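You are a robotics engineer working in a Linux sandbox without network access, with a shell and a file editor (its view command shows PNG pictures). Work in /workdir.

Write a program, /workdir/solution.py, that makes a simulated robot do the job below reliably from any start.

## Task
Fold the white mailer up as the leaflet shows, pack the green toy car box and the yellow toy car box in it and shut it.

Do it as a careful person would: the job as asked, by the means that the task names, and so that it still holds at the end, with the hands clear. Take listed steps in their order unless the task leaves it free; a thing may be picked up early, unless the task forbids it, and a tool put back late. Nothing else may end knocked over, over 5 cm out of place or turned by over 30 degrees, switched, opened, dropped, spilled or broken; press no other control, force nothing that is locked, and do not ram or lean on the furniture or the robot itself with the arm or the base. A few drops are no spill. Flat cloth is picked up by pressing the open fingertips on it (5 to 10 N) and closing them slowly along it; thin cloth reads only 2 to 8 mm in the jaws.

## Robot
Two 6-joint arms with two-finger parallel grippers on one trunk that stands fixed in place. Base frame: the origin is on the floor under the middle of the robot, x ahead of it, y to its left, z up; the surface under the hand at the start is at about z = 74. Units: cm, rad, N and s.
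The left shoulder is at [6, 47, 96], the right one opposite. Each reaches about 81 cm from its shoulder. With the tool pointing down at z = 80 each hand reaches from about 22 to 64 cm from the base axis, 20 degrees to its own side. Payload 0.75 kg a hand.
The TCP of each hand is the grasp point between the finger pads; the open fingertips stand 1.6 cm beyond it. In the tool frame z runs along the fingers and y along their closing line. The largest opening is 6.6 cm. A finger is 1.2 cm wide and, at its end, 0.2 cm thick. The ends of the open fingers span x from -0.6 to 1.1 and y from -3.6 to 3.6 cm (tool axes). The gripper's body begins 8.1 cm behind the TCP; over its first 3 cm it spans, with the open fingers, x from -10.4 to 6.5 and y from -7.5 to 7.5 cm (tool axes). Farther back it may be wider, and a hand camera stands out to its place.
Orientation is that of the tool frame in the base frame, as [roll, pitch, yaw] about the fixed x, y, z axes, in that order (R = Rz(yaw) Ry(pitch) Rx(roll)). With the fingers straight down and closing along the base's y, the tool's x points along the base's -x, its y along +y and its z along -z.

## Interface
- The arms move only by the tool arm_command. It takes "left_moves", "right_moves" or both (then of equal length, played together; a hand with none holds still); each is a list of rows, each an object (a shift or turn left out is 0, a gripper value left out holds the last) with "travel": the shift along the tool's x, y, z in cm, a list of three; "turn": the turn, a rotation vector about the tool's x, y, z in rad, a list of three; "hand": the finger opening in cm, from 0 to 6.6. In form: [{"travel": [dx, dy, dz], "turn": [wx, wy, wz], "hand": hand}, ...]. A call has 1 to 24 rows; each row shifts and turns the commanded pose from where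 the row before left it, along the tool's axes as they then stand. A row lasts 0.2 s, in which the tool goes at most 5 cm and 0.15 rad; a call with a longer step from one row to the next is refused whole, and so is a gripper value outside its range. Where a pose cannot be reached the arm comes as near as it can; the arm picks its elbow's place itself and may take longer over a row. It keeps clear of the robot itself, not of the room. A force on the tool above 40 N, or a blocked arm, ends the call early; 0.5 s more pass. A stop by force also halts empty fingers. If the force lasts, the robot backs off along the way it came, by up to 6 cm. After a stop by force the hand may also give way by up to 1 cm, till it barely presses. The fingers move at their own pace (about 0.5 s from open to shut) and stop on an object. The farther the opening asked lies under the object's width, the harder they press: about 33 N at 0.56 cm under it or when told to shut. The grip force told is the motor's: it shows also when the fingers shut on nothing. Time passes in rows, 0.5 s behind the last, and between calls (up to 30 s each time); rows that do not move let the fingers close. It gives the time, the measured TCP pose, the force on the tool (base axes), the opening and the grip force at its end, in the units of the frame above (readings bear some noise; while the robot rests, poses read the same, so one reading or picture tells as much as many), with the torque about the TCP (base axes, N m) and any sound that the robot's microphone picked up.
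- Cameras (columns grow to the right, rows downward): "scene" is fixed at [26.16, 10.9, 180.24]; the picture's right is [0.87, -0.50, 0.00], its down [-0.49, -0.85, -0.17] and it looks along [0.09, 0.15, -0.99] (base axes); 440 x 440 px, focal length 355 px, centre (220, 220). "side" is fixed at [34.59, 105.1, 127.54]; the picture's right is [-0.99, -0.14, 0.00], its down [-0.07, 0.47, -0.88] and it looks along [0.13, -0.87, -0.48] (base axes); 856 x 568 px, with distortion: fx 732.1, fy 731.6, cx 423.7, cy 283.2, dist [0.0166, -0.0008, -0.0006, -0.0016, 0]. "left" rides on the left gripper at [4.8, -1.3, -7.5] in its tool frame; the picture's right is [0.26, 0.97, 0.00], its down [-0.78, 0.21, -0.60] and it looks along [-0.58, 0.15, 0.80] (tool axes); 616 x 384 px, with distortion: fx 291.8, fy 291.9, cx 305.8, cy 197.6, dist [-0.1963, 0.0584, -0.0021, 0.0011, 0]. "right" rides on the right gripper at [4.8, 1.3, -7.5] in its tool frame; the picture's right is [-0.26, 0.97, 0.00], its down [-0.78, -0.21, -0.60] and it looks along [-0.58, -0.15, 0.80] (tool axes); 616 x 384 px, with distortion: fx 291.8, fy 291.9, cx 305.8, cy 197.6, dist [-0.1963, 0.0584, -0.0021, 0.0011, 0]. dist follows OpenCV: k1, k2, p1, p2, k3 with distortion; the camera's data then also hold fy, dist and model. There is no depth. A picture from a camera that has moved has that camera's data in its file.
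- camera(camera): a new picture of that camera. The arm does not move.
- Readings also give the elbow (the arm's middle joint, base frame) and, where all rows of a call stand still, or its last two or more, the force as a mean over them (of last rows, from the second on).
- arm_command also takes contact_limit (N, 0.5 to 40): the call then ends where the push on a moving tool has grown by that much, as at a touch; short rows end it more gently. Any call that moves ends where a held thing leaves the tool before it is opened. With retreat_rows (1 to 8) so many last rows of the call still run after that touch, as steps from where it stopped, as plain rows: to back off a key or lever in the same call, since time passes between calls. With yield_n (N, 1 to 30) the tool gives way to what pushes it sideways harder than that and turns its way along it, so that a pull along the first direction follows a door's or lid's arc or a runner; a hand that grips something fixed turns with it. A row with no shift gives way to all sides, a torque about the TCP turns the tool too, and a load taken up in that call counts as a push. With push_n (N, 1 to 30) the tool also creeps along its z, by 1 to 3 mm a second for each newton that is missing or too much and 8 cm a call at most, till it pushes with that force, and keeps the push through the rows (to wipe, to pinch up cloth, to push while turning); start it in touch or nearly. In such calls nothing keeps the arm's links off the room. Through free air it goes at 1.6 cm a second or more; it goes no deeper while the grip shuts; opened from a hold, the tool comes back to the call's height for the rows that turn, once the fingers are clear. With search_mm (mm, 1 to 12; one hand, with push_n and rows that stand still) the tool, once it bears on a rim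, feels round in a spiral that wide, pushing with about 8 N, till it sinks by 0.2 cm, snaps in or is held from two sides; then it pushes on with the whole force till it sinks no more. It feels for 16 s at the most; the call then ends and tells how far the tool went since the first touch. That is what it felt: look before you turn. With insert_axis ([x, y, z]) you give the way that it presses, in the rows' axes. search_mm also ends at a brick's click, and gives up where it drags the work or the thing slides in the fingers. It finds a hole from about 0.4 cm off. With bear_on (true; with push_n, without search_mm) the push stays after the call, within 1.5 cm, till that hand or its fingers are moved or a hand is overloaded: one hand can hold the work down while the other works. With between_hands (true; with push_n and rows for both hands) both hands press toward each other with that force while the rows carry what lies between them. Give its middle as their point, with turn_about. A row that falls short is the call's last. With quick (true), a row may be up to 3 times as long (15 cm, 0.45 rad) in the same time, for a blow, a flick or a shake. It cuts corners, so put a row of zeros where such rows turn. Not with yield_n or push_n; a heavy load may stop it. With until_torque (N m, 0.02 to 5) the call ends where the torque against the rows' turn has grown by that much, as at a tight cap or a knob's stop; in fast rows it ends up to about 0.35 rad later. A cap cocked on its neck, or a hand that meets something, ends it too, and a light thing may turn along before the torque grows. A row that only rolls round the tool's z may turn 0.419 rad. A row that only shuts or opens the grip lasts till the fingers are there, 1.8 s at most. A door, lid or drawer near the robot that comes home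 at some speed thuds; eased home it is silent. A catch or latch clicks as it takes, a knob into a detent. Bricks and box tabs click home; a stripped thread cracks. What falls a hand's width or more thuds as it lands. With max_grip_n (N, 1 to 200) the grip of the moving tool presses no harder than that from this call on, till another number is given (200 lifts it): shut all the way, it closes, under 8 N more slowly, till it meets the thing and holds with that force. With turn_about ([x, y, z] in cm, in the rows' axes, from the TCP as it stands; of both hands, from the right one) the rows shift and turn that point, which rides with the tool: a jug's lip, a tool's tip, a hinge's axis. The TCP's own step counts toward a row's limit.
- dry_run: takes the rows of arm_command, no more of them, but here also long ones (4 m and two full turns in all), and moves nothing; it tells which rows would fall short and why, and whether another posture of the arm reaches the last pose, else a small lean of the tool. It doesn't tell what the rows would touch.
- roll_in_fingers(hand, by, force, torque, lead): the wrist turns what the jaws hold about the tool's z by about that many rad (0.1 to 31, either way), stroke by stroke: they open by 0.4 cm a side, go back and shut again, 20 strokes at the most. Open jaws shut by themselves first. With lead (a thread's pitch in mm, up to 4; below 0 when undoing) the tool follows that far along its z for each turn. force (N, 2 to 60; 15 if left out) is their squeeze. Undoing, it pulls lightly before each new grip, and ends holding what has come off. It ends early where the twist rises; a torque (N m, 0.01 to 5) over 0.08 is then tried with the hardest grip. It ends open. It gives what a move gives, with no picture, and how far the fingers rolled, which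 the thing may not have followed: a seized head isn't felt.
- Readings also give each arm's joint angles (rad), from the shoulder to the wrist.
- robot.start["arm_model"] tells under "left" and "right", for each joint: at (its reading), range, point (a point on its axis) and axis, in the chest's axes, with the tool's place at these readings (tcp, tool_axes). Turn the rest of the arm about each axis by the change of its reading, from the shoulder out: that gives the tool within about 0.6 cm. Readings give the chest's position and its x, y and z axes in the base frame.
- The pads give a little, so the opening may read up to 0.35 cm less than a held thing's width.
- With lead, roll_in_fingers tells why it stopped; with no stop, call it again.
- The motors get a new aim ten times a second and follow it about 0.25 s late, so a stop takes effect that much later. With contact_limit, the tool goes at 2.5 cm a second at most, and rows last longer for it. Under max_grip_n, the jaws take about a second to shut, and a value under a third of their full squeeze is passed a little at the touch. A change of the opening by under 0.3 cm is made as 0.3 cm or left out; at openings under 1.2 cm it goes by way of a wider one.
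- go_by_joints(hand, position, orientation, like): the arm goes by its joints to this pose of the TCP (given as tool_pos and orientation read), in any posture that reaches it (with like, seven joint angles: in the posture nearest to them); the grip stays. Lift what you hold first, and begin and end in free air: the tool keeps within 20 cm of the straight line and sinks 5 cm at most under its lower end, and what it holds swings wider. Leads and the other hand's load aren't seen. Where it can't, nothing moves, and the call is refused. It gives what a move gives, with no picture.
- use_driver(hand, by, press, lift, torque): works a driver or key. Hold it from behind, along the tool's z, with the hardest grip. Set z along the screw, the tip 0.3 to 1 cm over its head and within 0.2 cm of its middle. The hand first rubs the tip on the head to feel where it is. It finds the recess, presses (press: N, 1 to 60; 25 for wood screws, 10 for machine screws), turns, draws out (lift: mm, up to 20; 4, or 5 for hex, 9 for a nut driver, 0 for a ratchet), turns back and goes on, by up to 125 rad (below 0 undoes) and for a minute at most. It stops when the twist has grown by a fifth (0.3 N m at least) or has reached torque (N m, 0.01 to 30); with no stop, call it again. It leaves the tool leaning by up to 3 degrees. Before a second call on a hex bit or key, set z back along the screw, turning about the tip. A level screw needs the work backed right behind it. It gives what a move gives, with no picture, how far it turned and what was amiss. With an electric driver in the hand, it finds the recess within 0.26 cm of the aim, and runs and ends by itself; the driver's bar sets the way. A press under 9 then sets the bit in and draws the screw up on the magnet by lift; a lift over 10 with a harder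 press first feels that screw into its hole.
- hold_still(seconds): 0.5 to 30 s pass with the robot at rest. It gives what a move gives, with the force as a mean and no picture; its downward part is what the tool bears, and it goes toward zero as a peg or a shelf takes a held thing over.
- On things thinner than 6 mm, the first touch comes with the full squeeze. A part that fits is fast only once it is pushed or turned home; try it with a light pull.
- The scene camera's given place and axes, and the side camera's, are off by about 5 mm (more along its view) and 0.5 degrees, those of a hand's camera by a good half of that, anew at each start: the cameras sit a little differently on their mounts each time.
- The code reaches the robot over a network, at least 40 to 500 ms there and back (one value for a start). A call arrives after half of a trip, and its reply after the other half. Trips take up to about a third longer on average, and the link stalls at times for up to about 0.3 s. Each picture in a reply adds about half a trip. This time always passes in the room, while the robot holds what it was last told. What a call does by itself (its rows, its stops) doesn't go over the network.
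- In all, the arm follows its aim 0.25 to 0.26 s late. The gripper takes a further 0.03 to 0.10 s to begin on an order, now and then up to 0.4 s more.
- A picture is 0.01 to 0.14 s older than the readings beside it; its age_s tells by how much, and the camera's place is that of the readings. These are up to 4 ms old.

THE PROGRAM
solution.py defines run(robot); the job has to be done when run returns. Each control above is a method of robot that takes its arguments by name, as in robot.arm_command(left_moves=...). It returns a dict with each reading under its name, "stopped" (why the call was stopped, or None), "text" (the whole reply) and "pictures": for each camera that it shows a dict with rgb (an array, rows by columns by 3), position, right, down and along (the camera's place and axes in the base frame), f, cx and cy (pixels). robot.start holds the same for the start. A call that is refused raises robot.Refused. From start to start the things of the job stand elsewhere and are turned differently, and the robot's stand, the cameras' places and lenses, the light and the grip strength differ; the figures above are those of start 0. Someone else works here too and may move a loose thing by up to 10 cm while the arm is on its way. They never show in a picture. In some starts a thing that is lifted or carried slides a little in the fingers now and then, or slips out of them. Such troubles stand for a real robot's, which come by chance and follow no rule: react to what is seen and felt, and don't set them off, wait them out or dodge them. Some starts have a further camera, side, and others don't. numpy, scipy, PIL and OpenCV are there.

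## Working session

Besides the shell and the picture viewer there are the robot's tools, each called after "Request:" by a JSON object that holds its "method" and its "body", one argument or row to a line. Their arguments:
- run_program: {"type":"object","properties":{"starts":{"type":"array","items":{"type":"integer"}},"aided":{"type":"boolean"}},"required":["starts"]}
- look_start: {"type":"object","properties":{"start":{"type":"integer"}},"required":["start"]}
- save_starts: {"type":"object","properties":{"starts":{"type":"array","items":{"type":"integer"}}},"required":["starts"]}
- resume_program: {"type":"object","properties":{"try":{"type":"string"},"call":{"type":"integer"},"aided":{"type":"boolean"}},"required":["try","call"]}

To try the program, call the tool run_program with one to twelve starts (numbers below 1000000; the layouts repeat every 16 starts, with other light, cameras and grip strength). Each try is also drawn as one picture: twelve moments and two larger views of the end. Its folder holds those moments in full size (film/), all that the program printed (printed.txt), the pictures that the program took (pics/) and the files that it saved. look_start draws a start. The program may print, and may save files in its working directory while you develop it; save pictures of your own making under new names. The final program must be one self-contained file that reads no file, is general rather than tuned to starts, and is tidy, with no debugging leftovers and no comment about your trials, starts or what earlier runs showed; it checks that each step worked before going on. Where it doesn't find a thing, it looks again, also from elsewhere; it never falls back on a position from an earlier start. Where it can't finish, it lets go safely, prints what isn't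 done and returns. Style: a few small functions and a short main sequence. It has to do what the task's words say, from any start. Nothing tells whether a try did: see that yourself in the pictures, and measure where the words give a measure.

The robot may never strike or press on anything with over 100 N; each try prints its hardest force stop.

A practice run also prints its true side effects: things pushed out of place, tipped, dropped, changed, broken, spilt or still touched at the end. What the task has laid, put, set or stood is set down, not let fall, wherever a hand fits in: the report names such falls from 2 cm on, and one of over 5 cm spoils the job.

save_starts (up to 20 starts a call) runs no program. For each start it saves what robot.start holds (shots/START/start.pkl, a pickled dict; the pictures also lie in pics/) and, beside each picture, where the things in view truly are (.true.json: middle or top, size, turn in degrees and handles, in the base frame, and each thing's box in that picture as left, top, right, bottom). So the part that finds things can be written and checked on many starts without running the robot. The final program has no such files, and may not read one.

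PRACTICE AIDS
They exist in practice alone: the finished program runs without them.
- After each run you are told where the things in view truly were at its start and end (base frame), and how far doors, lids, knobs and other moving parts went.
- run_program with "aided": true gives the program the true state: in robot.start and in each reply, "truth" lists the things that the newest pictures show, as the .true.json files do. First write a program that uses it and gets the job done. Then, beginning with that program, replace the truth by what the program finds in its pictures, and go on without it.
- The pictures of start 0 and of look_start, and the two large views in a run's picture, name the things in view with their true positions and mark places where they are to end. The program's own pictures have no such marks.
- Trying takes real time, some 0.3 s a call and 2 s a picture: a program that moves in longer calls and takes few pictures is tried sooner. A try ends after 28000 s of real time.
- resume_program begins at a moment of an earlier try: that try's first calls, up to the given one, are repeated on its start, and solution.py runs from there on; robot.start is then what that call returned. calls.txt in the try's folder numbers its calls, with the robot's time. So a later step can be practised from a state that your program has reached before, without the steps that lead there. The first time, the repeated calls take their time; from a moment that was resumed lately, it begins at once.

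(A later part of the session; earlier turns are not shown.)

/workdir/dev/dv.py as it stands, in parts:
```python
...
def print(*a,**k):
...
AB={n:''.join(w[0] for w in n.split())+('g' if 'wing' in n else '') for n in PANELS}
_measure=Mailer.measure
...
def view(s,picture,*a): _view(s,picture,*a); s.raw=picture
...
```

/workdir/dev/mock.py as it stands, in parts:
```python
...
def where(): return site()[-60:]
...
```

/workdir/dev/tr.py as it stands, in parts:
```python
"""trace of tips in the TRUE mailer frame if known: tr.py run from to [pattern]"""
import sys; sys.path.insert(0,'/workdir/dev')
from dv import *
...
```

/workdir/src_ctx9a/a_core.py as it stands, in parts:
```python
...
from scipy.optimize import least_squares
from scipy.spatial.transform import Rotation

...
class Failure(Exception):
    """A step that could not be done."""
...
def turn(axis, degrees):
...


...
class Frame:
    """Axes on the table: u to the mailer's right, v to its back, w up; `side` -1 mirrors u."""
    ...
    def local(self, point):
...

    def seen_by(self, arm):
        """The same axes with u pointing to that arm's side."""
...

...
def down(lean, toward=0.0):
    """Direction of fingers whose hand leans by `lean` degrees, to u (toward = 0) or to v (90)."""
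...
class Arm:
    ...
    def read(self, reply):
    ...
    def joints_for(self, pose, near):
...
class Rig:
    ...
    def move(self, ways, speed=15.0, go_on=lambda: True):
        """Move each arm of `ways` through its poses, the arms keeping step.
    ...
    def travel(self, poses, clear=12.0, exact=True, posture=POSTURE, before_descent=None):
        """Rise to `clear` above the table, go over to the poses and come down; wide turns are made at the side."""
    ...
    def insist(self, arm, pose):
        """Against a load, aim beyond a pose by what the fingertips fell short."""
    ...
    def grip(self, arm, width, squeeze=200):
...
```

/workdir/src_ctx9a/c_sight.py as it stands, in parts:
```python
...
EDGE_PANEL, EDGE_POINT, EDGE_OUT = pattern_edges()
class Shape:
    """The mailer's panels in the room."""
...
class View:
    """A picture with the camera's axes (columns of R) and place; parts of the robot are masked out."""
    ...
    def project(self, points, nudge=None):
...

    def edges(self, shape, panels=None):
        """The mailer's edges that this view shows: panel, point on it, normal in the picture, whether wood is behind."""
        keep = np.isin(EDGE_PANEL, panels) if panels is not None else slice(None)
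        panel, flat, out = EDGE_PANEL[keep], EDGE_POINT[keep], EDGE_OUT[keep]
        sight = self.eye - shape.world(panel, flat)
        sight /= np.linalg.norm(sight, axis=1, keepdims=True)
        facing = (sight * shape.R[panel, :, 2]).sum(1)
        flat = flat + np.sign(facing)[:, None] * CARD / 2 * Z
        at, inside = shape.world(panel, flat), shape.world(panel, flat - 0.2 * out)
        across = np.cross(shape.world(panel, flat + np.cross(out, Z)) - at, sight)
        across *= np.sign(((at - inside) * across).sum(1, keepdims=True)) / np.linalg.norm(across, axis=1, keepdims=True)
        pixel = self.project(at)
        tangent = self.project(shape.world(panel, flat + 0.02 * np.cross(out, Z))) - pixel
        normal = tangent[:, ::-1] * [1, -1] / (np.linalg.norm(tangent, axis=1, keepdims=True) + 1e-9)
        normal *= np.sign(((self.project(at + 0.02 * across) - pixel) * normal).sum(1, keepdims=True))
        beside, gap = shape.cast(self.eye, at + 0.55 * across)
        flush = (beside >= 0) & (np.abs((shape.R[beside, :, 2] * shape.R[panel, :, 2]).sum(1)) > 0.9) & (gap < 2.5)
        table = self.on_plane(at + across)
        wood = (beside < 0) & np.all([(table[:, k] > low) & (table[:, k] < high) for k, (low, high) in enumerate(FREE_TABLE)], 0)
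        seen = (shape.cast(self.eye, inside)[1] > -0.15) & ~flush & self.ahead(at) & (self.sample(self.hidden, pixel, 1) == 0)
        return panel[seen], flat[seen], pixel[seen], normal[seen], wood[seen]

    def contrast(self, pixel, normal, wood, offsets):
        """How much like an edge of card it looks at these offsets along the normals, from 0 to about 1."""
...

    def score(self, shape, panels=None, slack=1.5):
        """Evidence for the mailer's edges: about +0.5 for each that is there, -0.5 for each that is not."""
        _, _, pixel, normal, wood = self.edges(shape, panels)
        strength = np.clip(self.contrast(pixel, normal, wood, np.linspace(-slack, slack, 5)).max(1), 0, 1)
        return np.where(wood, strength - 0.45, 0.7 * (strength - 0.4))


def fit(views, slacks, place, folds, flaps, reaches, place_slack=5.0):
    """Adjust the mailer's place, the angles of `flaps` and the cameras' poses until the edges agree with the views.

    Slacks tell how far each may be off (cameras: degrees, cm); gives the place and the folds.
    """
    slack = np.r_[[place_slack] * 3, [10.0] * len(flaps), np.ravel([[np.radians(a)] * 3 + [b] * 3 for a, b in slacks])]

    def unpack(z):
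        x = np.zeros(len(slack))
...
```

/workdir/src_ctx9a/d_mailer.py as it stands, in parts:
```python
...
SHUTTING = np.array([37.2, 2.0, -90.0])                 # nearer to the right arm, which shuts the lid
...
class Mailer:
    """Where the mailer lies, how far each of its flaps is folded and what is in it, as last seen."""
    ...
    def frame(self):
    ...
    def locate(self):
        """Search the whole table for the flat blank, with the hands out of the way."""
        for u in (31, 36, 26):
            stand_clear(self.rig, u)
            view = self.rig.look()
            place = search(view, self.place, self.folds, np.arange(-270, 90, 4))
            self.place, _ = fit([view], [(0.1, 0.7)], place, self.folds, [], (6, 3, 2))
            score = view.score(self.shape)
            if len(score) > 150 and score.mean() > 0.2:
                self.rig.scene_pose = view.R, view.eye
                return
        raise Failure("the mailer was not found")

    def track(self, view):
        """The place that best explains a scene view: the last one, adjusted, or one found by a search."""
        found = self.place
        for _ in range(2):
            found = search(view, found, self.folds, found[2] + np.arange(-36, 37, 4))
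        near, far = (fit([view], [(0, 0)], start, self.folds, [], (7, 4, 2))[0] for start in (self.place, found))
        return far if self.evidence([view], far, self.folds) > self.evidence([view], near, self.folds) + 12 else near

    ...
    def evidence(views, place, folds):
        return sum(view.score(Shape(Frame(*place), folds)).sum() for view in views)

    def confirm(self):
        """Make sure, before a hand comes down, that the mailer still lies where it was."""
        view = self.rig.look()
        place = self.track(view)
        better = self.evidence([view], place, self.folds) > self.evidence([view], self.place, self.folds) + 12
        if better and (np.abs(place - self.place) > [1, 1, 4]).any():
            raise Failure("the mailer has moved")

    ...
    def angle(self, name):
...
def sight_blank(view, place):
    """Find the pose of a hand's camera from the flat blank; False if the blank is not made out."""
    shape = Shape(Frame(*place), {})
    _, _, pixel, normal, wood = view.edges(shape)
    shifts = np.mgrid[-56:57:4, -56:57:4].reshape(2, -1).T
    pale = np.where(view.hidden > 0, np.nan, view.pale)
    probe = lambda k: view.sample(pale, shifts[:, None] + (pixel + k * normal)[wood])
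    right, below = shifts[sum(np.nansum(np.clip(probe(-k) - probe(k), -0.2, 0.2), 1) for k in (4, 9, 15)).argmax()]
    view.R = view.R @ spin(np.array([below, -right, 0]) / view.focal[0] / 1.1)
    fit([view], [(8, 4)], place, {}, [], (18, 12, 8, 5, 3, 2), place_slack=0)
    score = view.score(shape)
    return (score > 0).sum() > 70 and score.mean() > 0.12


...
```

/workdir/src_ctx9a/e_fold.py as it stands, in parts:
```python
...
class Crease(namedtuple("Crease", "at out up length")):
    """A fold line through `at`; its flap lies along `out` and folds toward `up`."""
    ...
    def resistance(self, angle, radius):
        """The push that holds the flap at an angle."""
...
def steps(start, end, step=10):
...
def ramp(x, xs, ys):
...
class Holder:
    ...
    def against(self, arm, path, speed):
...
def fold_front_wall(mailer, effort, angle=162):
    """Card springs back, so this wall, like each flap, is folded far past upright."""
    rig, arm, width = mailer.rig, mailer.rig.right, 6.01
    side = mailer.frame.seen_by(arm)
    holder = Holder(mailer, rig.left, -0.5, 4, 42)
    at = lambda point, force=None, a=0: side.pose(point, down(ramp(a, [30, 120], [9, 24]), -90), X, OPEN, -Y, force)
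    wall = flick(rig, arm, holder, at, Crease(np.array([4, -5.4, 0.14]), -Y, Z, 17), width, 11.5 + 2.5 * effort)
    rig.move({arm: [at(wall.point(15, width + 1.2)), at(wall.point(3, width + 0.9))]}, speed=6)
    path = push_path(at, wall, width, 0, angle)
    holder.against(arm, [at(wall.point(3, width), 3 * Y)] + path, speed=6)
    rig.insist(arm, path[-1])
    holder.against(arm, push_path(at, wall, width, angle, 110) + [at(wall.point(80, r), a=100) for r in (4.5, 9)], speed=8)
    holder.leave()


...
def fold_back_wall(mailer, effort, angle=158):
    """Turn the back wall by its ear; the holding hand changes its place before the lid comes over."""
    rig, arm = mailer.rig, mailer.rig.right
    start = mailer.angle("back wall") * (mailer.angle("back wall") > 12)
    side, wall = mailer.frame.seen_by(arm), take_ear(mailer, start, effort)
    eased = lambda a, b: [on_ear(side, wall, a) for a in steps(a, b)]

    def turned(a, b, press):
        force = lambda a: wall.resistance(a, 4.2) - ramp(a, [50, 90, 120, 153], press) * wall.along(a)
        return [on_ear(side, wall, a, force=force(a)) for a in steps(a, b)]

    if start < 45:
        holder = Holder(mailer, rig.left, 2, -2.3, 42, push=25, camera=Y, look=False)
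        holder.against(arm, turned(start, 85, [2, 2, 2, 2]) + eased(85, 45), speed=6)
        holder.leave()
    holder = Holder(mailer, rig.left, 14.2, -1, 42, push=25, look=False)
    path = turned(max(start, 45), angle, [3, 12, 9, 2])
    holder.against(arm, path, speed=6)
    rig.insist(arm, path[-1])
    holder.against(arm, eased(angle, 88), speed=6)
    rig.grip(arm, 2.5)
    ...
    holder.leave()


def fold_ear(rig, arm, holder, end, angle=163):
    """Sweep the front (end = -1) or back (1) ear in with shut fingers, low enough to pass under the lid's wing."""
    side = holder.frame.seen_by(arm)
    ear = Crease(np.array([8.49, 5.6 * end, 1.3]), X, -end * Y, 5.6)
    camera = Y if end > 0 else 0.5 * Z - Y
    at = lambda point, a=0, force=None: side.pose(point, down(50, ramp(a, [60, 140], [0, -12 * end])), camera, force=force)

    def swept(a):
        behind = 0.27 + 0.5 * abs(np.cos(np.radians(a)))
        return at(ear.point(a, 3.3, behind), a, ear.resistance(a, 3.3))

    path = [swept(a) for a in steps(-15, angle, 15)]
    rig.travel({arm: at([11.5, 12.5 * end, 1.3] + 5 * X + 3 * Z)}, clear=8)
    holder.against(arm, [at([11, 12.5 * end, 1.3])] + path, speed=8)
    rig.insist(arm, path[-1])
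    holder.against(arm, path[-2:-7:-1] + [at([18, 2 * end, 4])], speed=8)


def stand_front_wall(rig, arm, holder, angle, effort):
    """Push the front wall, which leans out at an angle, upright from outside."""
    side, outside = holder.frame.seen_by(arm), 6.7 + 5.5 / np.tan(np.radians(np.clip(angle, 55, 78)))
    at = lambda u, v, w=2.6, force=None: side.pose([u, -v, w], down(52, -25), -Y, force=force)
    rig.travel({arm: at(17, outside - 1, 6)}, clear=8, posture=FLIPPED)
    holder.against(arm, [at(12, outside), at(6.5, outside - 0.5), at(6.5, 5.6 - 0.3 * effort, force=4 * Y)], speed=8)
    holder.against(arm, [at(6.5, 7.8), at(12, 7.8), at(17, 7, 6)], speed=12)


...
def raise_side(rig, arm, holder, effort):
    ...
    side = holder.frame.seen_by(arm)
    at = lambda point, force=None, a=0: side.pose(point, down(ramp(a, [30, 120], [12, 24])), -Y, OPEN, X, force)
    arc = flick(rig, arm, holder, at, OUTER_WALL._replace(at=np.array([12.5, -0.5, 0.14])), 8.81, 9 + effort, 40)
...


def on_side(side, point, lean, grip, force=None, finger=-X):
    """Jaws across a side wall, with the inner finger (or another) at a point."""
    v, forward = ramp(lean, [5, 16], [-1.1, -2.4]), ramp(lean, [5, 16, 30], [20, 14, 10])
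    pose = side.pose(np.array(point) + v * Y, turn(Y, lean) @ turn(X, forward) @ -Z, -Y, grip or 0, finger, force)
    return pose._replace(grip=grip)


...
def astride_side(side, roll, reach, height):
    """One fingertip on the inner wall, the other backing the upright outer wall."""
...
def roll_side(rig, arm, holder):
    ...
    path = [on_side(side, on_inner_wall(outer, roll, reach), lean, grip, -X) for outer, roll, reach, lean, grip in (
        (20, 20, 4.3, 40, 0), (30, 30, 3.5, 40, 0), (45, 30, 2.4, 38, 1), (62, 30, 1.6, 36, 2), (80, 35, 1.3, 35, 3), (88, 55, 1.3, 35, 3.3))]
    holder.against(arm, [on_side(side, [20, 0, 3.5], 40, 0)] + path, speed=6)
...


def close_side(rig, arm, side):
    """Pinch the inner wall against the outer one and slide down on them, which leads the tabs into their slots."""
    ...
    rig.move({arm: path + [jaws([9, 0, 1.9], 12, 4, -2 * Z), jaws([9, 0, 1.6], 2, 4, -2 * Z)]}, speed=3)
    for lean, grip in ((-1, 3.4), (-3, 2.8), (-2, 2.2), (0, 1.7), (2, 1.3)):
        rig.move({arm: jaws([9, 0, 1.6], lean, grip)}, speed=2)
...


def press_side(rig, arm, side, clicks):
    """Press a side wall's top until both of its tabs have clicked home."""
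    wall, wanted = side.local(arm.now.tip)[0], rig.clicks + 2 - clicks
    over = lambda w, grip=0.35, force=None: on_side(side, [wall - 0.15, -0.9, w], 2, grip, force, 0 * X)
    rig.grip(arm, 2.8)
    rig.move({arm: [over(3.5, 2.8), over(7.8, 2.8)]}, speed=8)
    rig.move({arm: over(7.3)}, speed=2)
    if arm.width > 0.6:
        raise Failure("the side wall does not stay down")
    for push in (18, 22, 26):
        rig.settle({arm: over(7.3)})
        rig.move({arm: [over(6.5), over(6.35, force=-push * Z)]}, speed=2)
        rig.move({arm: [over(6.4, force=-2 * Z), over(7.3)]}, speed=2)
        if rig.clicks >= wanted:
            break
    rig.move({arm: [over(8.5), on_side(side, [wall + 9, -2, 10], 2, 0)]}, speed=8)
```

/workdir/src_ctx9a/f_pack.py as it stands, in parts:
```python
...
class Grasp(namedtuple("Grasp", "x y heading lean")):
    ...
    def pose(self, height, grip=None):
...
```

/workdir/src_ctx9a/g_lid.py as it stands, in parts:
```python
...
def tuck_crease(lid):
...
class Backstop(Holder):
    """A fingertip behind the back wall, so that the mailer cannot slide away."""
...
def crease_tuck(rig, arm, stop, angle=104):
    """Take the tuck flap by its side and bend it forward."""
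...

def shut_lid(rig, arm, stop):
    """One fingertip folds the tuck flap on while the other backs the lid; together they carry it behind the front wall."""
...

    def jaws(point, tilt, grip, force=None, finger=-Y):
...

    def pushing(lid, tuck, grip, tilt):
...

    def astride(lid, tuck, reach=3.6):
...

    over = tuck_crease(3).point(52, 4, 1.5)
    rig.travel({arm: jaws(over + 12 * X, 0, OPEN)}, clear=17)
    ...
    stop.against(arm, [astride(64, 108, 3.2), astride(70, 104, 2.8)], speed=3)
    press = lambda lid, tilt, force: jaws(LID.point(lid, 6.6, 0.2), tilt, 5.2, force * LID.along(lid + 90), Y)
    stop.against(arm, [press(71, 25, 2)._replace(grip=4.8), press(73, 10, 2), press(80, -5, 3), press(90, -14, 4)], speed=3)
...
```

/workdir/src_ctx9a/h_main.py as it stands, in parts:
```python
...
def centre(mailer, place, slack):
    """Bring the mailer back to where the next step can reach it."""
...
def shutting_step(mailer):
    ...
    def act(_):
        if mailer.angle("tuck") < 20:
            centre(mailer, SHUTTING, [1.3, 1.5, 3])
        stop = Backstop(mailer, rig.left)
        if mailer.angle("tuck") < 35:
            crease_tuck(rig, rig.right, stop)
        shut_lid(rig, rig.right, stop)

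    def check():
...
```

```bash
cd /workdir; python3 dev/tr.py 055_start8 595 634 | cut -c1-150 | tail -22;  python3 dev/tr.py 055_start2 602 640 | cut -c1-150 | tail -13; ls runs/055_start8/pics | grep png | tail -22 | tr '\n' ' '; python3 dev/mont.py 055_start8 left,right 2 0.8 -10:-4
```

```text
613 52  |r1 5.6 5.5 19.4 L72 w0.19 g24 F 5 -5 1  
614 53  |l22 0.0 6.2 5.1 L-51 w0.00 g18 F -1 2 1 err 0.0 0.2 0.5 |r22 5.5 0.2 15.2 L98 w0.19 g24 F 4 -7 10  
615 54  |l10 -0.0 6.1 5.2 L-51 w0.00 g18 F -3 -3 -1 err -0.0 0.1 0.6 |r10 5.8 1.4 17.8 L82 w0.19 g24 F 0 -0 1  
616 55  |r1 5.8 1.5 17.7 L82 w2.50 g0 F -0 -1 -4  
617 56  |r3 13.3 1.6 17.3 L81 w2.50 g0 F -3 2 -4 err 0.3 0.3 -0.5  
618 76  |r9 19.5 -2.0 13.6 L81 w2.50 g0 F -1 2 3 err 0.3 0.2 -0.4  
619 76  |r24 18.6 -3.8 13.2 L50 w6.56 g0 F 1 0 -3  
620 76  |r4 19.3 -2.0 13.8 L45 w6.56 g0 F 1 -0 -3  
621 76  |r16 12.4 5.8 19.8 L45 w6.56 g0 F 4 -5 -1  
622 76  |r1 12.6 5.8 20.0 L45 w6.56 g0 F -4 6 -2  
623 77  |r4 0.0 5.3 20.4 L45 w6.56 g0 F 7 -7 -0 err -0.5 -0.4 0.2  
624 79  |l16 0.2 5.9 5.2 L-51 w0.00 g18 F 6 11 -4 err 0.2 -0.1 0.6 |r16 0.5 -2.7 9.5 L6 w4.54 g2 F 8 -5 2 err 0.0 -0.6 0.0  
625 80  |l4 0.1 6.0 5.2 L-51 w0.00 g18 F 2 5 -0 err 0.1 0.0 0.6 |r4 0.4 -2.9 9.1 L7 w4.58 g3 F 1 -3 16 err -0.1 -0.1 1.2  
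626 82  |l9 0.1 6.0 5.3 L-51 w0.00 g18 F 2 3 -3 err 0.1 0.0 0.7 |r9 0.2 -4.4 7.6 L6 w5.25 g0 F 10 -8 7 err -0.3 -0.6 0.5  
627 83  |r2 0.2 -4.3 7.5 L6 w5.18 g0 F 6 -6 14 err -0.3 -0.6 0.4  
628 84  |r7 0.5 -3.3 10.3 L9 w5.31 g0 F -11 7 -1 err -0.0 -0.6 0.1  
629 39  |l7 -15.0 10.8 4.8 L-51 w0.00 g18 F 3 10 -5  
630 86  |r6 17.6 -1.8 12.1 L21 w6.59 g0 F -4 4 -1  
631 59  |l2 -15.1 10.8 9.1 L-51 w0.00 g18 F 2 8 -4  
632 59  |l23 -24.5 -3.0 14.0 L-51 w0.00 g18 F 1 5 -3 err 0.2 -0.6 0.0  
633 59  |l24 -25.0 -3.5 12.9 L-24 w6.56 g0 F 2 6 -1 err -0.1 -0.4 -0.1  
634 59  |l9 -24.9 -2.9 13.8 L-20 w6.56 g0 F 2 6 -1 err -0.1 -0.5 -0.2  
628 76  |r4 19.4 -1.9 14.1 L45 w6.55 g0 F 1 -1 -3  
629 76  |r16 12.4 5.7 20.2 L45 w6.55 g0 F 4 -5 -1  
630 76  |r1 12.4 5.6 20.3 L45 w6.55 g0 F 3 -3 -0  
631 77  |r4 0.5 5.4 20.0 L45 w6.55 g0 F 7 -6 -0  
632 79  |l16 0.3 5.9 4.8 L-51 w0.00 g24 F 5 10 0 |r16 0.4 -2.7 9.5 L5 w4.21 g3 F 9 -7 5 err -0.1 -0.6 0.0  
633 80  |l4 0.3 5.8 4.8 L-51 w0.00 g23 F -0 1 -0 |r4 0.5 -3.3 7.8 L6 w4.43 g2 F -2 -1 6 err -0.0 -0.5 -0.1  
634 82  |l9 0.2 5.8 4.7 L-51 w0.00 g24 F 5 8 -4 |r9 0.5 -4.0 7.1 L5 w5.18 g0 F 9 -6 4  
635 83  |r2 0.6 -4.0 7.1 L5 w5.15 g0 F 8 -6 11  
636 84  |r7 0.5 -3.1 10.1 L9 w5.18 g0 F -11 7 -2  
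637 39  |l7 -14.8 11.1 4.4 L-51 w0.00 g23 F 3 10 -5  
638 86  |r6 17.7 -1.8 11.7 L20 w6.59 g0 F -5 4 -2  
639 59  |l2 -14.8 11.1 8.8 L-51 w0.00 g24 F 2 7 -3  
640 59  |l22 -24.5 -1.7 13.7 L-50 w0.00 g23 F 1 5 -3 err 0.3 0.4 -0.3  
606_left.png 607_right.png 619_scene.png 635_scene.png 636_left.png 637_right.png 643_scene.png 681_scene.png 682_left.png 683_right.png 688_scene.png 709_scene.png 710_left.png 711_right.png 716_scene.png 739_scene.png 740_left.png 741_right.png 746_scene.png 769_scene.png 770_left.png 771_right.png /workdir/runs/055_start8 6 (921, 986, 3)
```

View /workdir/view/a.png

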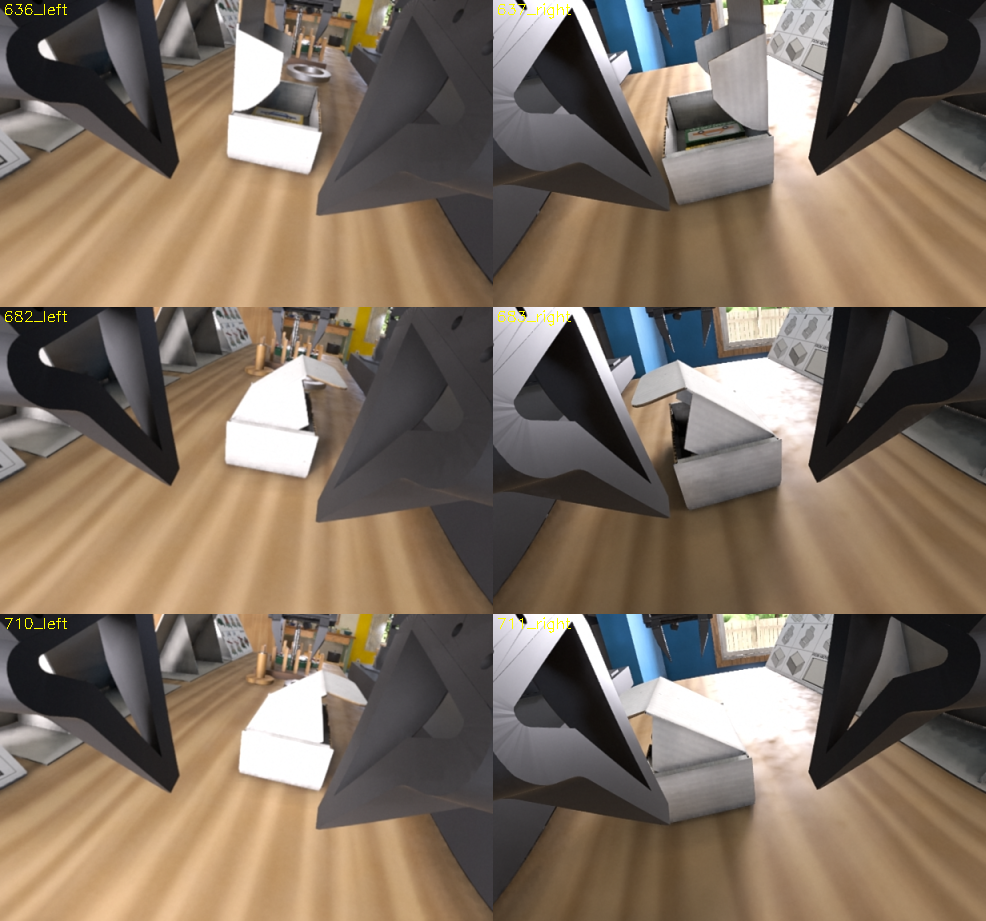

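```bash
cd /workdir; cat > dev/vw.py <<'E'
"""load saved inspections: views(run) -> list of (n,[View],expected,scans,before,trueplace,K)"""
import sys; sys.path.insert(0,'/workdir/dev')
from dv import *
from builtins import print
def views(run,want=lambda n:True):
    out=[]
    with open(f'/workdir/runs/{run}/views.pkl','rb') as f:
        while True:
            try: n,V,*rest=pickle.load(f)
            except EOFError: return out
            if not want(n): continue
            W=[]
            for raw,R,eye,hid in V: v=View(raw,R,eye); v.hidden=hid; W.append(v)
            out.append((n,W,*rest))
def overlay(V,place,folds,crop=True):
    ims=[]
    for v in V:
        im=cv2.resize(np.array(v.raw['rgb'])[...,::-1].copy(),None,fx=2,fy=2,interpolation=cv2.INTER_CUBIC); sh=Shape(Frame(*place),folds)
        px=v.edges(sh)[2]; sc=v.score(sh)
        for p,s in zip(px,sc): cv2.circle(im,tuple((p*2+.5).astype(int)),1,(0,200,0) if s>0 else (0,0,255),-1)
        c=(v.project(Frame(*place)([0,0,6])[None])[0]*2).astype(int); r=90 if v is V[0] else 220
        im=cv2.getRectSubPix(im,(2*r,2*r),tuple(map(float,c))); im=cv2.resize(im,(400,400))
        ims.append(im if v is V[0] else im[::-1,::-1])
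    return np.hstack(ims)
E
python3 - <<'E'
import sys; sys.path.insert(0,'/workdir/dev')
from vw import *
R=[]
for run in ('055_start4','055_start2','055_start8','054_start14'):
  for n,V,exp,scans,(pl,fo),tp,K in views(run,lambda n:n>640 and n<690):
    if 'tuck' not in exp: continue
    print(run,n,round(K['lid']),{t:[round(Mailer.evidence(V,pl,{**fo,'lid':l,'tuck':t})) for l in (0,12,24,36,48,54,66,78,84,90)] for t in (50,90)})
    if run=='055_start4' and not R: R=[overlay(V,tp,{**fo,'lid':91,'tuck':88}),overlay(V,tp,{**fo,'lid':24,'tuck':105})]
cv2.imwrite('view/a.png',np.vstack(R))
E
```

```text
055_start4 649 91 {50: [-15, 22, 35, 56, 13, 21, -8, 0, 10, 52], 90: [17, 13, 46, 51, 8, 30, 54, -3, -10, 32]}
055_start4 680 92 {50: [59, 83, 228, 121, 149, 158, 115, 137, 213, 253], 90: [75, 95, 252, 114, 148, 147, 116, 161, 222, 233]}
055_start2 646 91 {50: [80, 112, 140, 142, 100, 58, 36, 79, 127, 157], 90: [68, 117, 158, 128, 127, 114, 63, 110, 131, 139]}
055_start8 666 53 {50: [-139, -88, -152, -116, -127, -119, -90, -85, -75, -91], 90: [-115, -141, -141, -134, -116, -116, -130, -135, -109, -99]}
054_start14 660 91 {50: [75, 80, 130, 144, 117, 98, 69, 112, 153, 202], 90: [80, 83, 152, 146, 139, 121, 88, 140, 165, 204]}
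```

View /workdir/view/a.png

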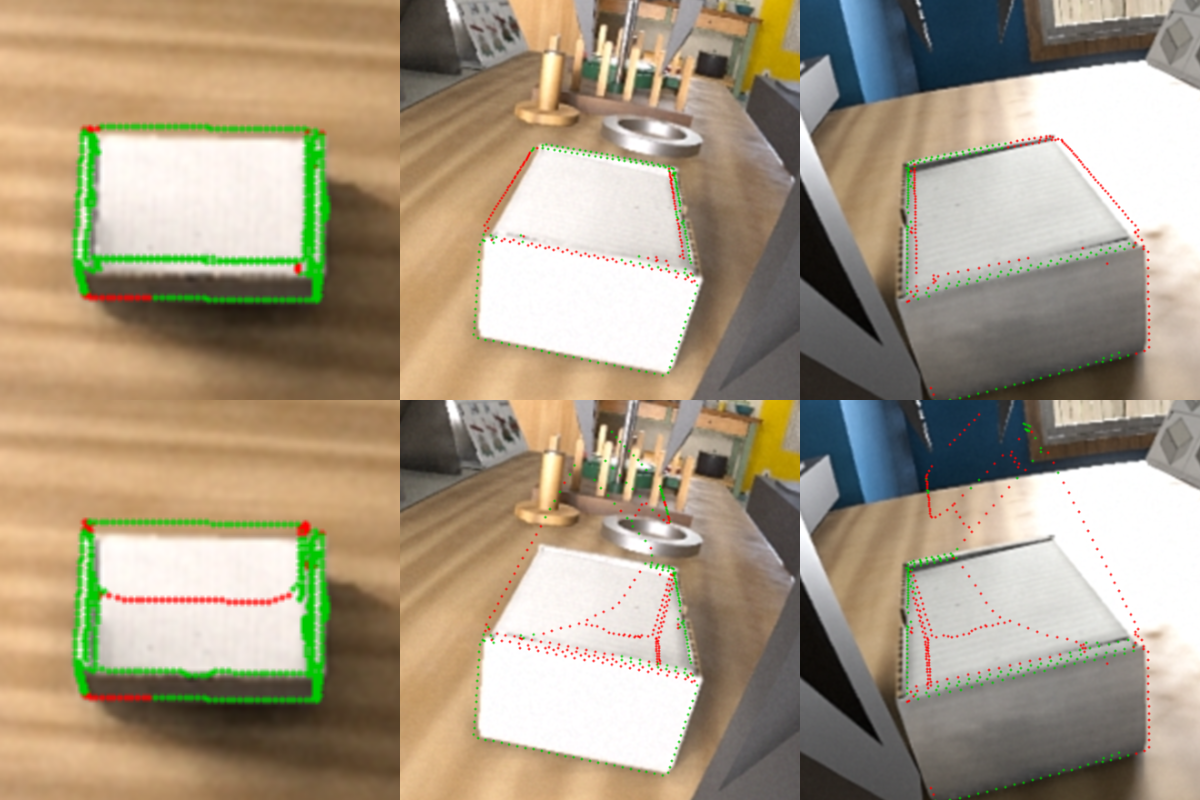

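```bash
cd /workdir; cat > dev/bench.py <<'E'
"""offline benchmark of Mailer.measure: bench.py runs-glob [filter on expected keys]"""
import sys,os; os.environ['OMP_NUM_THREADS']='1'; os.environ['OPENBLAS_NUM_THREADS']='1'; sys.path.insert(0,'/workdir/dev')
from vw import *
import dv,multiprocessing,time
def one(run):
    out=[]
    for n,V,exp,scans,(pl,fo),tp,K in views(run):
        kind=AB[next(iter(exp))] if exp else '-'
        if len(sys.argv)>2 and not re.fullmatch(sys.argv[2],kind): continue
        if os.environ.get('SCANS'): exp,scans=eval(open(os.environ['SCANS']).read())(kind,exp,scans)
        m=Mailer(None); m.place,m.folds=pl,dict(fo); t=time.time(); dv._measure(m,V,exp,scans)
        keys={k for s in scans for k in s[0]}
        out.append((run,n,kind,m.place-tp,{k:(K[k],m.angle(k)) for k in keys if k in K and not(k=='tuck' and K['lid']>80)},time.time()-t))
    return out
if __name__=='__main__':
    runs=[d.split('/')[-1] for g in sys.argv[1].split(',') for d in sorted(glob.glob(f'/workdir/runs/{g}*')) if os.path.exists(d+'/views.pkl')]
    with multiprocessing.Pool(2) as p: R=p.map(one,runs,1)
    E={}; P=[]
    for rows in R:
        if not rows: continue
        med=np.median([r[3] for r in rows],0); P+=[r[3]-med for r in rows]
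        for run,n,kind,e,A,t in rows:
            bad=' '.join(f'{AB[k]}{a:.0f}>{b:.0f}' for k,(a,b) in A.items() if abs(a-b)>(8 if 'wall' in k and k[0] in 'fb' or k=='lid' else 14 if 'wing' in k or a>60 and 'ear' in k else 30) and not('ear' in k and a<0 and b<20))
            if bad or (np.abs(e-med)>[.4,.4,1.5]).any(): print(run[:3]+run[9:].rjust(3),n,kind,(e-med).round(1),bad)
            for k,(a,b) in A.items(): E.setdefault(AB[k].lstrip('lr') or 'l',[]).append(abs(a-b))
    print(len(P),'rms',np.sqrt(np.mean(np.square(P),0)),{k:round(float(np.mean(v)),1) for k,v in E.items()},'t',round(np.mean([r[5] for rows in R for r in rows]),1))
E
time python3 dev/bench.py 055,054,053
```

```text
055  4 170 fw [-0.1 -0.  -0.2] fw85>68
055  4 649 l [-0.   0.   0.5] l91>23
055  6 174 fw [-0.  0.  0.] fw85>73
055  6 235 bw [-0.1  0.  -0.6] fw85>72
055  8 147 fw [-0.1  0.   0.5] fw85>72
96 rms [0.07 0.09 0.34] {'fe': 19.4, 'fw': 1.2, 'bw': 0.9, 'be': 1.5, 'iw': 4.9, 'wt': 7.8, 'ow': 3.3, 'l': 6.9, 'wg': 1.8, 't': 3.3} t 2.2
real	1m59.816s
user	3m21.505s
sys	0m0.729s
```

```bash
cd /workdir; cat > dev/ed.py <<'E'
def sub(f,a,b):
    f='/workdir/'+f; s=open(f).read(); assert s.count(a)==1,(f,a,s.count(a)); open(f,'w').write(s.replace(a,b))
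def between(f,a,b,new):
    f='/workdir/'+f; s=open(f).read(); i=s.index(a); j=s.index(b,i) if b else len(s); open(f,'w').write(s[:i]+new+s[j:])
E
python3 - <<'E'
import sys; sys.path.insert(0,'/workdir/dev')
from ed import *
between('src/c_sight.py','    def score(self','def fit(','''    def score(self, shape, slack=1.5):
        """Evidence for the mailer's edges: about +0.5 for each point that is there, -0.5 for each that is not.

        Points that crowd together in the picture share one vote.
        """
        _, _, pixel, normal, wood = self.edges(shape)
        strength = np.clip(self.contrast(pixel, normal, wood, np.linspace(-slack, slack, 5)).max(1), 0, 1)
        crowd = np.exp(-cdist(pixel, pixel, "sqeuclidean") / 6).sum(1)
        return np.where(wood, strength - 0.45, 0.7 * (strength - 0.4)) / crowd


''')
sub('src/c_sight.py','''    def edges(self, shape, panels=None):''','''    def edges(self, shape):''')
sub('src/c_sight.py','''        keep = np.isin(EDGE_PANEL, panels) if panels is not None else slice(None)
        panel, flat, out = EDGE_PANEL[keep], EDGE_POINT[keep], EDGE_OUT[keep]
''','''        panel, flat, out = EDGE_PANEL, EDGE_POINT, EDGE_OUT
''')
sub('src/a_core.py','from scipy.spatial.transform','from scipy.spatial.distance import cdist\nfrom scipy.spatial.transform')
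E
time python3 dev/bench.py 055,054,053
```

```text
96 rms [0.07 0.09 0.34] {'fe': 12.0, 'fw': 0.4, 'bw': 0.9, 'be': 1.5, 'iw': 4.8, 'wt': 6.4, 'ow': 3.3, 'l': 3.2, 'wg': 1.6, 't': 5.2} t 2.3
real	2m4.932s
user	3m39.552s
sys	0m0.623s
```

```bash
cd /workdir; python3 dev/tr.py 055_start1 233 240 | cut -c1-170; for s in 2 4 5; do python3 dev/tr.py 055_start$s 200 245 'fold_back_wall:15[01]' | cut -c1-170; done
```

```text
233 149  |l24 -14.3 -1.0 0.5 L-41 w0.00 g26 F -7 -5 33 |r24 10.2 3.1 3.8 L53 w0.22 g33 F 2 -6 9 err 0.4 0.1 -0.2  
234 149  |l3 -14.3 -1.0 0.5 L-41 w0.00 g26 F -6 -9 33 |r3 10.1 2.9 3.7 L47 w0.31 g33 F -2 5 13 err 0.5 0.8 0.5  
235 150  |r2 10.0 2.7 3.6 L46 w0.26 g33 F -4 12 5 err 0.9 1.5 0.9  
236 150  |r2 10.0 2.6 3.5 L47 w0.24 g33 F -0 8 11 err 1.4 2.0 1.3  
237 151  |l19 -14.2 -1.0 0.5 L-41 w0.00 g26 F -3 -1 4 |r19 9.9 2.8 3.6 L47 w0.22 g32 F -1 3 -1 err -0.3 -2.7 -0.9 STOP 
238 151  |l21 -14.3 -1.0 0.5 L-41 w0.00 g26 F 3 0 29 |r21 10.3 5.6 4.5 L58 w0.20 g33 F -3 4 -4  
239 152  |r1 10.3 5.7 4.5 L57 w2.49 g0 F -2 5 -2  
240 153  |r3 16.5 4.3 6.2 L57 w2.49 g0 F -3 6 -4 err 0.3 0.0 -0.4  
227 150  |r2 10.0 2.5 3.7 L47 w0.25 g30 F 3 3 19 err 0.9 1.3 1.1  
228 150  |r2 10.0 2.4 3.5 L47 w0.22 g30 F 7 3 24 err 1.3 1.7 1.4  
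229 151  |l19 -14.3 -0.9 0.4 L-41 w0.00 g23 F -3 -5 31 |r19 10.2 5.4 5.0 L57 w0.18 g30 F -4 5 -3 err -0.1 -0.2 0.5  
215 150  |r2 9.8 2.7 3.4 L46 w0.30 g33 F -2 9 4 err 0.7 1.6 0.6  
216 150  |r2 9.8 2.6 3.3 L47 w0.30 g33 F -1 9 7 err 1.0 2.1 0.8  
217 151  |l19 -14.3 -1.2 0.4 L-41 w0.00 g26 F -2 -7 28 |r19 10.0 5.5 4.6 L57 w0.18 g32 F 0 4 -4  
220 150  |r2 9.8 2.4 3.3 L47 w0.26 g30 F -0 6 15 err 0.6 1.0 0.7  
221 150  |r1 9.8 2.3 3.3 L47 w0.22 g30 F 3 4 16 err 0.9 1.3 0.9  
222 151  |l18 -14.3 -1.0 0.5 L-41 w0.00 g23 F -6 -4 30 |r18 10.0 5.3 4.6 L58 w0.19 g30 F -3 5 -4  
```

```bash
cd /workdir; python3 - <<'E'
import sys; sys.path.insert(0,'/workdir/dev')
from ed import *
between('src/c_sight.py','    def score(self','def fit(','''    def score(self, shape):
        """For each point of the mailer's edges about +0.5 if it is there and -0.5 if not, and its pixel."""
        _, _, pixel, normal, wood = self.edges(shape)
        strength = np.clip(self.contrast(pixel, normal, wood, np.linspace(-1.5, 1.5, 5)).max(1), 0, 1)
        return np.where(wood, strength - 0.45, 0.7 * (strength - 0.4)), pixel

    def evidence(self, shape):
        """The sum of the scores, in which points that crowd together share one vote."""
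        score, pixel = self.score(shape)
        return (score / np.exp(-cdist(pixel, pixel, "sqeuclidean") / 6).sum(1)).sum()


''')
f='src/d_mailer.py'
sub(f,'score = view.score(self.shape)','score, _ = view.score(self.shape)')
sub(f,'    score = view.score(shape)','    score, _ = view.score(shape)')
sub(f,'return sum(view.score(Shape(Frame(*place), folds)).sum() for view in views)','return sum(view.evidence(Shape(Frame(*place), folds)) for view in views)')
sub(f,'self.evidence([view], near, self.folds) + 12','self.evidence([view], near, self.folds) + 4')
sub(f,'self.evidence([view], self.place, self.folds) + 12','self.evidence([view], self.place, self.folds) + 4')
sub('dev/vw.py','sc=v.score(sh)','sc=v.score(sh)[0]')
f='src/e_fold.py'
sub(f,'11.5 + 2.5 * effort','13 + 2 * effort')
sub(f,'14.2, -1, 42, push=25, look=False','14.2, -1, 42, look=False')
between(f,'def fold_ear(','def stand_front_wall','''def fold_ear(rig, arm, holder, end, angle=163):
    """Sweep the front (end = -1) or back (1) ear in with shut fingers.

    They pass low under the lid's wing at the back, and start close to the wall at the front, where the ear is bent out.
    """
    side = holder.frame.seen_by(arm)
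    ear = Crease(np.array([8.49, 5.6 * end, 1.3]), X, -end * Y, 5.6)

    def at(point, a=0, force=None):
        fingers = down(ramp(a, [-100, -15], [27, 50]), end * ramp(a, [-100, -15, 60, 140], [35, 0, 0, -12]))
        return side.pose(point, fingers, Y if end > 0 else 0.5 * Z - Y, force=force)

    def swept(a):
        point = ear.point(a, ramp(a, [-100, -15], [4, 3.3]), 0.27 + 0.5 * abs(np.cos(np.radians(a))))
        return at(point + ramp(a, [-100, -15], [1.3, 0]) * Z, a, ear.resistance(max(a, 0), 3.3))

    entry = [at([16.5, 12.5, 4.3]), at([11, 12.5, 1.3])] if end > 0 else [at([6, -9.8, w], -110) for w in (8, 2.6)]
    path = [swept(a) for a in steps(-15 if end > 0 else -105, angle, 15)]
    rig.travel({arm: entry[0]}, clear=8)
    holder.against(arm, entry[1:] + path, speed=8)
    rig.insist(arm, path[-1])
    holder.against(arm, path[-2:-7:-1] + [at([18, 2 * end, 4])], speed=8)


''')
sub(f,'down(ramp(a, [30, 120], [12, 24])), -Y, OPEN, X, force)','down(ramp(a, [30, 120], [12, 24])), Y, OPEN, X, force)')
between(f,'    v, forward = ramp(lean','    return pose._replace','''    pose = side.pose(np.array(point) - Y, turn(Y, lean) @ turn(X, 10) @ -Z, Y, grip or 0, finger, force)
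''')
between(f,'        (20, 20, 4.3, 40, 0)','def close_side','''        (20, 20, 4.3, 40, 0), (30, 30, 3.5, 40, 0), (45, 30, 2.4, 43, 3), (62, 30, 1.6, 45, 4.4), (80, 35, 1.3, 45, 4.4), (88, 55, 1.3, 47, 4.2))]
    holder.against(arm, [on_side(side, [20, 0, 3.5], 40, 0)] + path, speed=6)
    holder.against(arm, [astride_side(side, 74, 1.4, 5), astride_side(side, 88, 1.7, 4.9)], speed=3)


''')
between(f,'    for lean, grip in ((-1, 3.4)','def press_side','''    for lean, grip in ((-1, 3.4), (-3, 2.8), (-2, 2.2), (0, 1.7)):
        rig.move({arm: jaws([9, 0, 1.6], lean, grip)}, speed=2)
    for squeeze in (11, 13, 16):
        rig.move({arm: jaws([9, 0, 1.7], 3, 1.3)}, speed=2)
        rig.grip(arm, 0, squeeze)
        if arm.width > 1.5:
            continue
        wall = side.local(arm.now.tip)[0] + arm.width / 2
        for w, lean, push in ((1.4, 3, 15), (1.1, 0, 21), (0.8, -3, 23), (1.2, 0, 2)):
            if rig.clicks < clicks + 2 or push == 2:
                rig.move({arm: jaws([wall - 0.45, 0, w], lean, None, -push * Z)}, speed=1)
        if rig.clicks > clicks:
            break
    if not 0.6 < arm.width < 1.1:
        raise Failure("the inner wall did not come against the outer wall")
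    return rig.clicks - clicks


''')
between(f,'def press_side',None,'''def press_side(rig, arm, side, clicks):
    """Press a side wall's top level, and on until both of its tabs have clicked home."""
    wall, wanted = side.local(arm.now.tip)[0], rig.clicks + 2 - clicks
    over = lambda inward, w, grip=0.35, force=None: on_side(side, [wall - inward, -0.5, w], 0, grip, force, 0 * X)
    rig.grip(arm, 2.8)
    rig.move({arm: [over(0.1, 3.5, 2.8), over(0.1, 7.8, 2.8)]}, speed=8)
    rig.move({arm: over(0.1, 7.3)}, speed=2)
    if arm.width > 0.6:
        raise Failure("the side wall does not stay down")
    for count, (inward, push) in enumerate(((0.1, 20), (0.35, 20), (0.2, 24))):
        if count < 2 or rig.clicks < wanted:
            rig.move({arm: [over(inward, 7), over(inward, 6.5), over(inward, 6.4, force=-push * Z)]}, speed=2)
            rig.move({arm: [over(inward, 6.4, force=-2 * Z), over(inward, 7.3)]}, speed=2)
    rig.move({arm: [over(0, 8.5), over(-9, 10, 0)]}, speed=8)
''')
f='src/g_lid.py'
sub(f,'def shut_lid(rig, arm, stop):','def shut_lid(rig, arm, stop, lid, tuck):')
between(f,'    over = tuck_crease(3)','    press = lambda','''    later = lambda upright, half_shut: ramp(lid, [3, 55], [upright, half_shut])
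    over, tilt = tuck_crease(lid).point(tuck, 4, later(1.5, 2.5)), later(0, 14)
    rig.travel({arm: jaws(over + 12 * X, tilt, OPEN)}, clear=17)
    rig.move({arm: jaws(over, tilt, OPEN)})
    path = [pushing(lid + 1, tuck + 2, OPEN, tilt), pushing(later(14, 59), 68, OPEN, tilt),
            pushing(later(17, 54), 85, OPEN, tilt - 3), pushing(later(18, 46), 98, 5.8, tilt - 6)]
    path += [astride(a, ramp(a, [24, 45], [110, 120]), ramp(a, [22, 56], [3.9, 3.4])) for a in steps(later(14, 38), 58)]
    stop.against(arm, path, speed=8)
    stop.against(arm, [astride(64, 116, 3.1), astride(70, 108, 2.8)], speed=3)
''')
sub('src/h_main.py','''        if mailer.angle("tuck") < 20:
            centre(mailer, SHUTTING, [1.3, 1.5, 3])
        stop = Backstop(mailer, rig.left)
        if mailer.angle("tuck") < 35:
            crease_tuck(rig, rig.right, stop)
        shut_lid(rig, rig.right, stop)
''','''        if max(mailer.angle("lid"), mailer.angle("tuck")) < 20:
            centre(mailer, SHUTTING, [1.3, 1.5, 3])
        stop = Backstop(mailer, rig.left)
        if max(mailer.angle("lid"), mailer.angle("tuck")) < 20:
            crease_tuck(rig, rig.right, stop)
            mailer.folds.update(lid=3.0, tuck=52.0)
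        shut_lid(rig, rig.right, stop, np.clip(mailer.angle("lid"), 0, 60), np.clip(mailer.angle("tuck"), 35, 66))
''')
E
CARDS=1 python3 dev/mock.py '[14]' 2>&1 | grep -vE 'cam-[lr]be|cam-row|l.rail-lwg.{5,8}0.9 l.cam-l\S*0.7 of|fold_front_wall' | cut -c1-190
```

```text
[14] 143 fold_ear:176>against:40 ** MOCK {'r sing': -1.2, 'r jump': -0.6}
[14] 150 fold_ear:175 ** MOCK {'r sing': -1.3}
[14] 154 fold_ear:176>against:40 ** MOCK card r.rail-rwg[5-5]0.9 of 19
[14] 174 fold_ear:176>against:40 ** MOCK {'l sing': -1.4, 'l jump': -0.2}
[14] 181 fold_ear:175 ** MOCK {'l sing': -1.5}
[14] 185 fold_ear:176>against:40 ** MOCK card l.rail-lwg[3-4]0.7 of 19
[14] 202 stand_front_wall:185 ** MOCK {'l sing': -1.4}
[14] 206 stand_front_wall:186>against:40 ** MOCK {'l plat': -0.1}
[14] 212 inspect:59 ** MOCK {'l sing': -0.6}
[14] 213 inspect:59 ** MOCK {'l sing': -1.4}
[14] 231 FAIL the right arm cannot reach [ 36. -18.  76.] roll_side:253
mock done 231 calls 2360 rows
```

```bash
cd /workdir; cat > dev/jq.py <<'E'
import sys; sys.path.insert(0,'/workdir/dev')
from dv import *
from builtins import print
class R: start=pickle.load(open('/workdir/shots/14/start.pkl','rb'))
b=Rig(R); m=Mailer(b); m.place=np.array([38.5,5,-90.])
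def Q(f,post=POSTURE): return ' | '.join(' '.join(f'{x:5.2f}' for x in a.joints_for(f(m.frame.seen_by(a)),post)[2:]) for a in b.arms)
E
python3 - <<'E'
import sys; sys.path.insert(0,'/workdir/dev')
from jq import *
for p,l in (([24,0,11],30),([23,0,2],40),([14,0,7],43),([11,0,7.5],45),([7.4,0,7.4],50),([7,0,7],40),([5.4,0,3.5],21),([9,0,1.6],0),([17,0,10],0)):
    print(p,l,Q(lambda s:on_side(s,p,l,3)))
for p,l in (([22,0,0],12),([17,0,7],12),([11,0,11],19)): print('flick',p,Q(lambda s:s.pose(p,down(l),Y,OPEN,X)))
for p,l,t in (([6,-9.8,2.6],27,-35),([6,-9.8,2.6],27,0),([6,-9.8,2.6],27,20),([9,-10,2.3],35,0),([9,-10,2.3],35,20),([11.5,-7.2,1.3],50,0),([11,-12.5,1.3],50,0),([11.8,-5.6,1.3],50,0),([8.5,-2.3,1.3],50,5),([5.5,-4.5,1.3],50,12)):
    print('ear',p,l,t,Q(lambda s:s.pose(p,down(l,t),.5*Z-Y)))
E
```

```text
[24, 0, 11] 30  2.33  0.90  0.60  2.67 |  2.20  0.85  0.47  3.00
[23, 0, 2] 40  2.36  1.62  0.64  1.84 |  2.24  1.83  0.53  1.95
[14, 0, 7] 43  2.29  1.65  0.57  2.14 |  2.08  1.69  0.43  2.33
[11, 0, 7.5] 45  2.24  1.72  0.57  2.14 |  2.01  1.73  0.42  2.36
[7.4, 0, 7.4] 50  2.19  1.89  0.62  2.05 |  1.94  1.92  0.46  2.23
[7, 0, 7] 40  2.13  1.57  0.42  2.40 |  1.85  1.32  0.32  2.83
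[5.4, 0, 3.5] 21  1.93  0.38  0.35 -2.66 |  1.58  0.15  0.50 -2.29
[9, 0, 1.6] 0  1.81 -0.21  0.67 -2.13 |  1.40 -0.19  0.89 -2.05
[17, 0, 10] 0  2.00 -0.16  0.78 -2.33 |  1.69 -0.17  0.92 -2.17
flick [22, 0, 0]  2.00  0.34  0.57 -2.90 |  1.74  0.26  0.66 -2.61
flick [17, 0, 7]  1.86  0.24  0.79 -2.67 |  1.54  0.19  0.89 -2.44
flick [11, 0, 11]  1.73  0.34  0.85 -2.65 |  1.37  0.27  0.95 -2.42
ear [6, -9.8, 2.6] 27 -35  2.19 -0.34  0.09  1.63 |  1.82 -0.30  0.29  1.69
ear [6, -9.8, 2.6] 27 0  2.12  0.95  0.37  0.22 |  1.77  0.61  0.43  0.72
ear [6, -9.8, 2.6] 27 20  2.01  0.82  0.59  0.28 |  1.66  0.66  0.65  0.62
ear [9, -10, 2.3] 35 0  2.28  1.56  0.44 -0.44 |  1.98  1.30  0.36  0.02
ear [9, -10, 2.3] 35 20  2.13  1.13  0.64 -0.11 |  1.84  1.03  0.62  0.22
ear [11.5, -7.2, 1.3] 50 0  2.31  1.85  0.77 -0.87 |  2.08  1.95  0.64 -0.69
ear [11, -12.5, 1.3] 50 0  2.46  2.09  0.79 -1.04 |  2.21  2.19  0.64 -0.85
ear [11.8, -5.6, 1.3] 50 0  2.27  1.78  0.77 -0.82 |  2.05  1.87  0.65 -0.64
ear [8.5, -2.3, 1.3] 50 5  2.04  1.56  0.78 -0.56 |  1.80  1.58  0.67 -0.33
ear [5.5, -4.5, 1.3] 50 12  1.98  1.49  0.80 -0.43 |  1.70  1.47  0.71 -0.17
```

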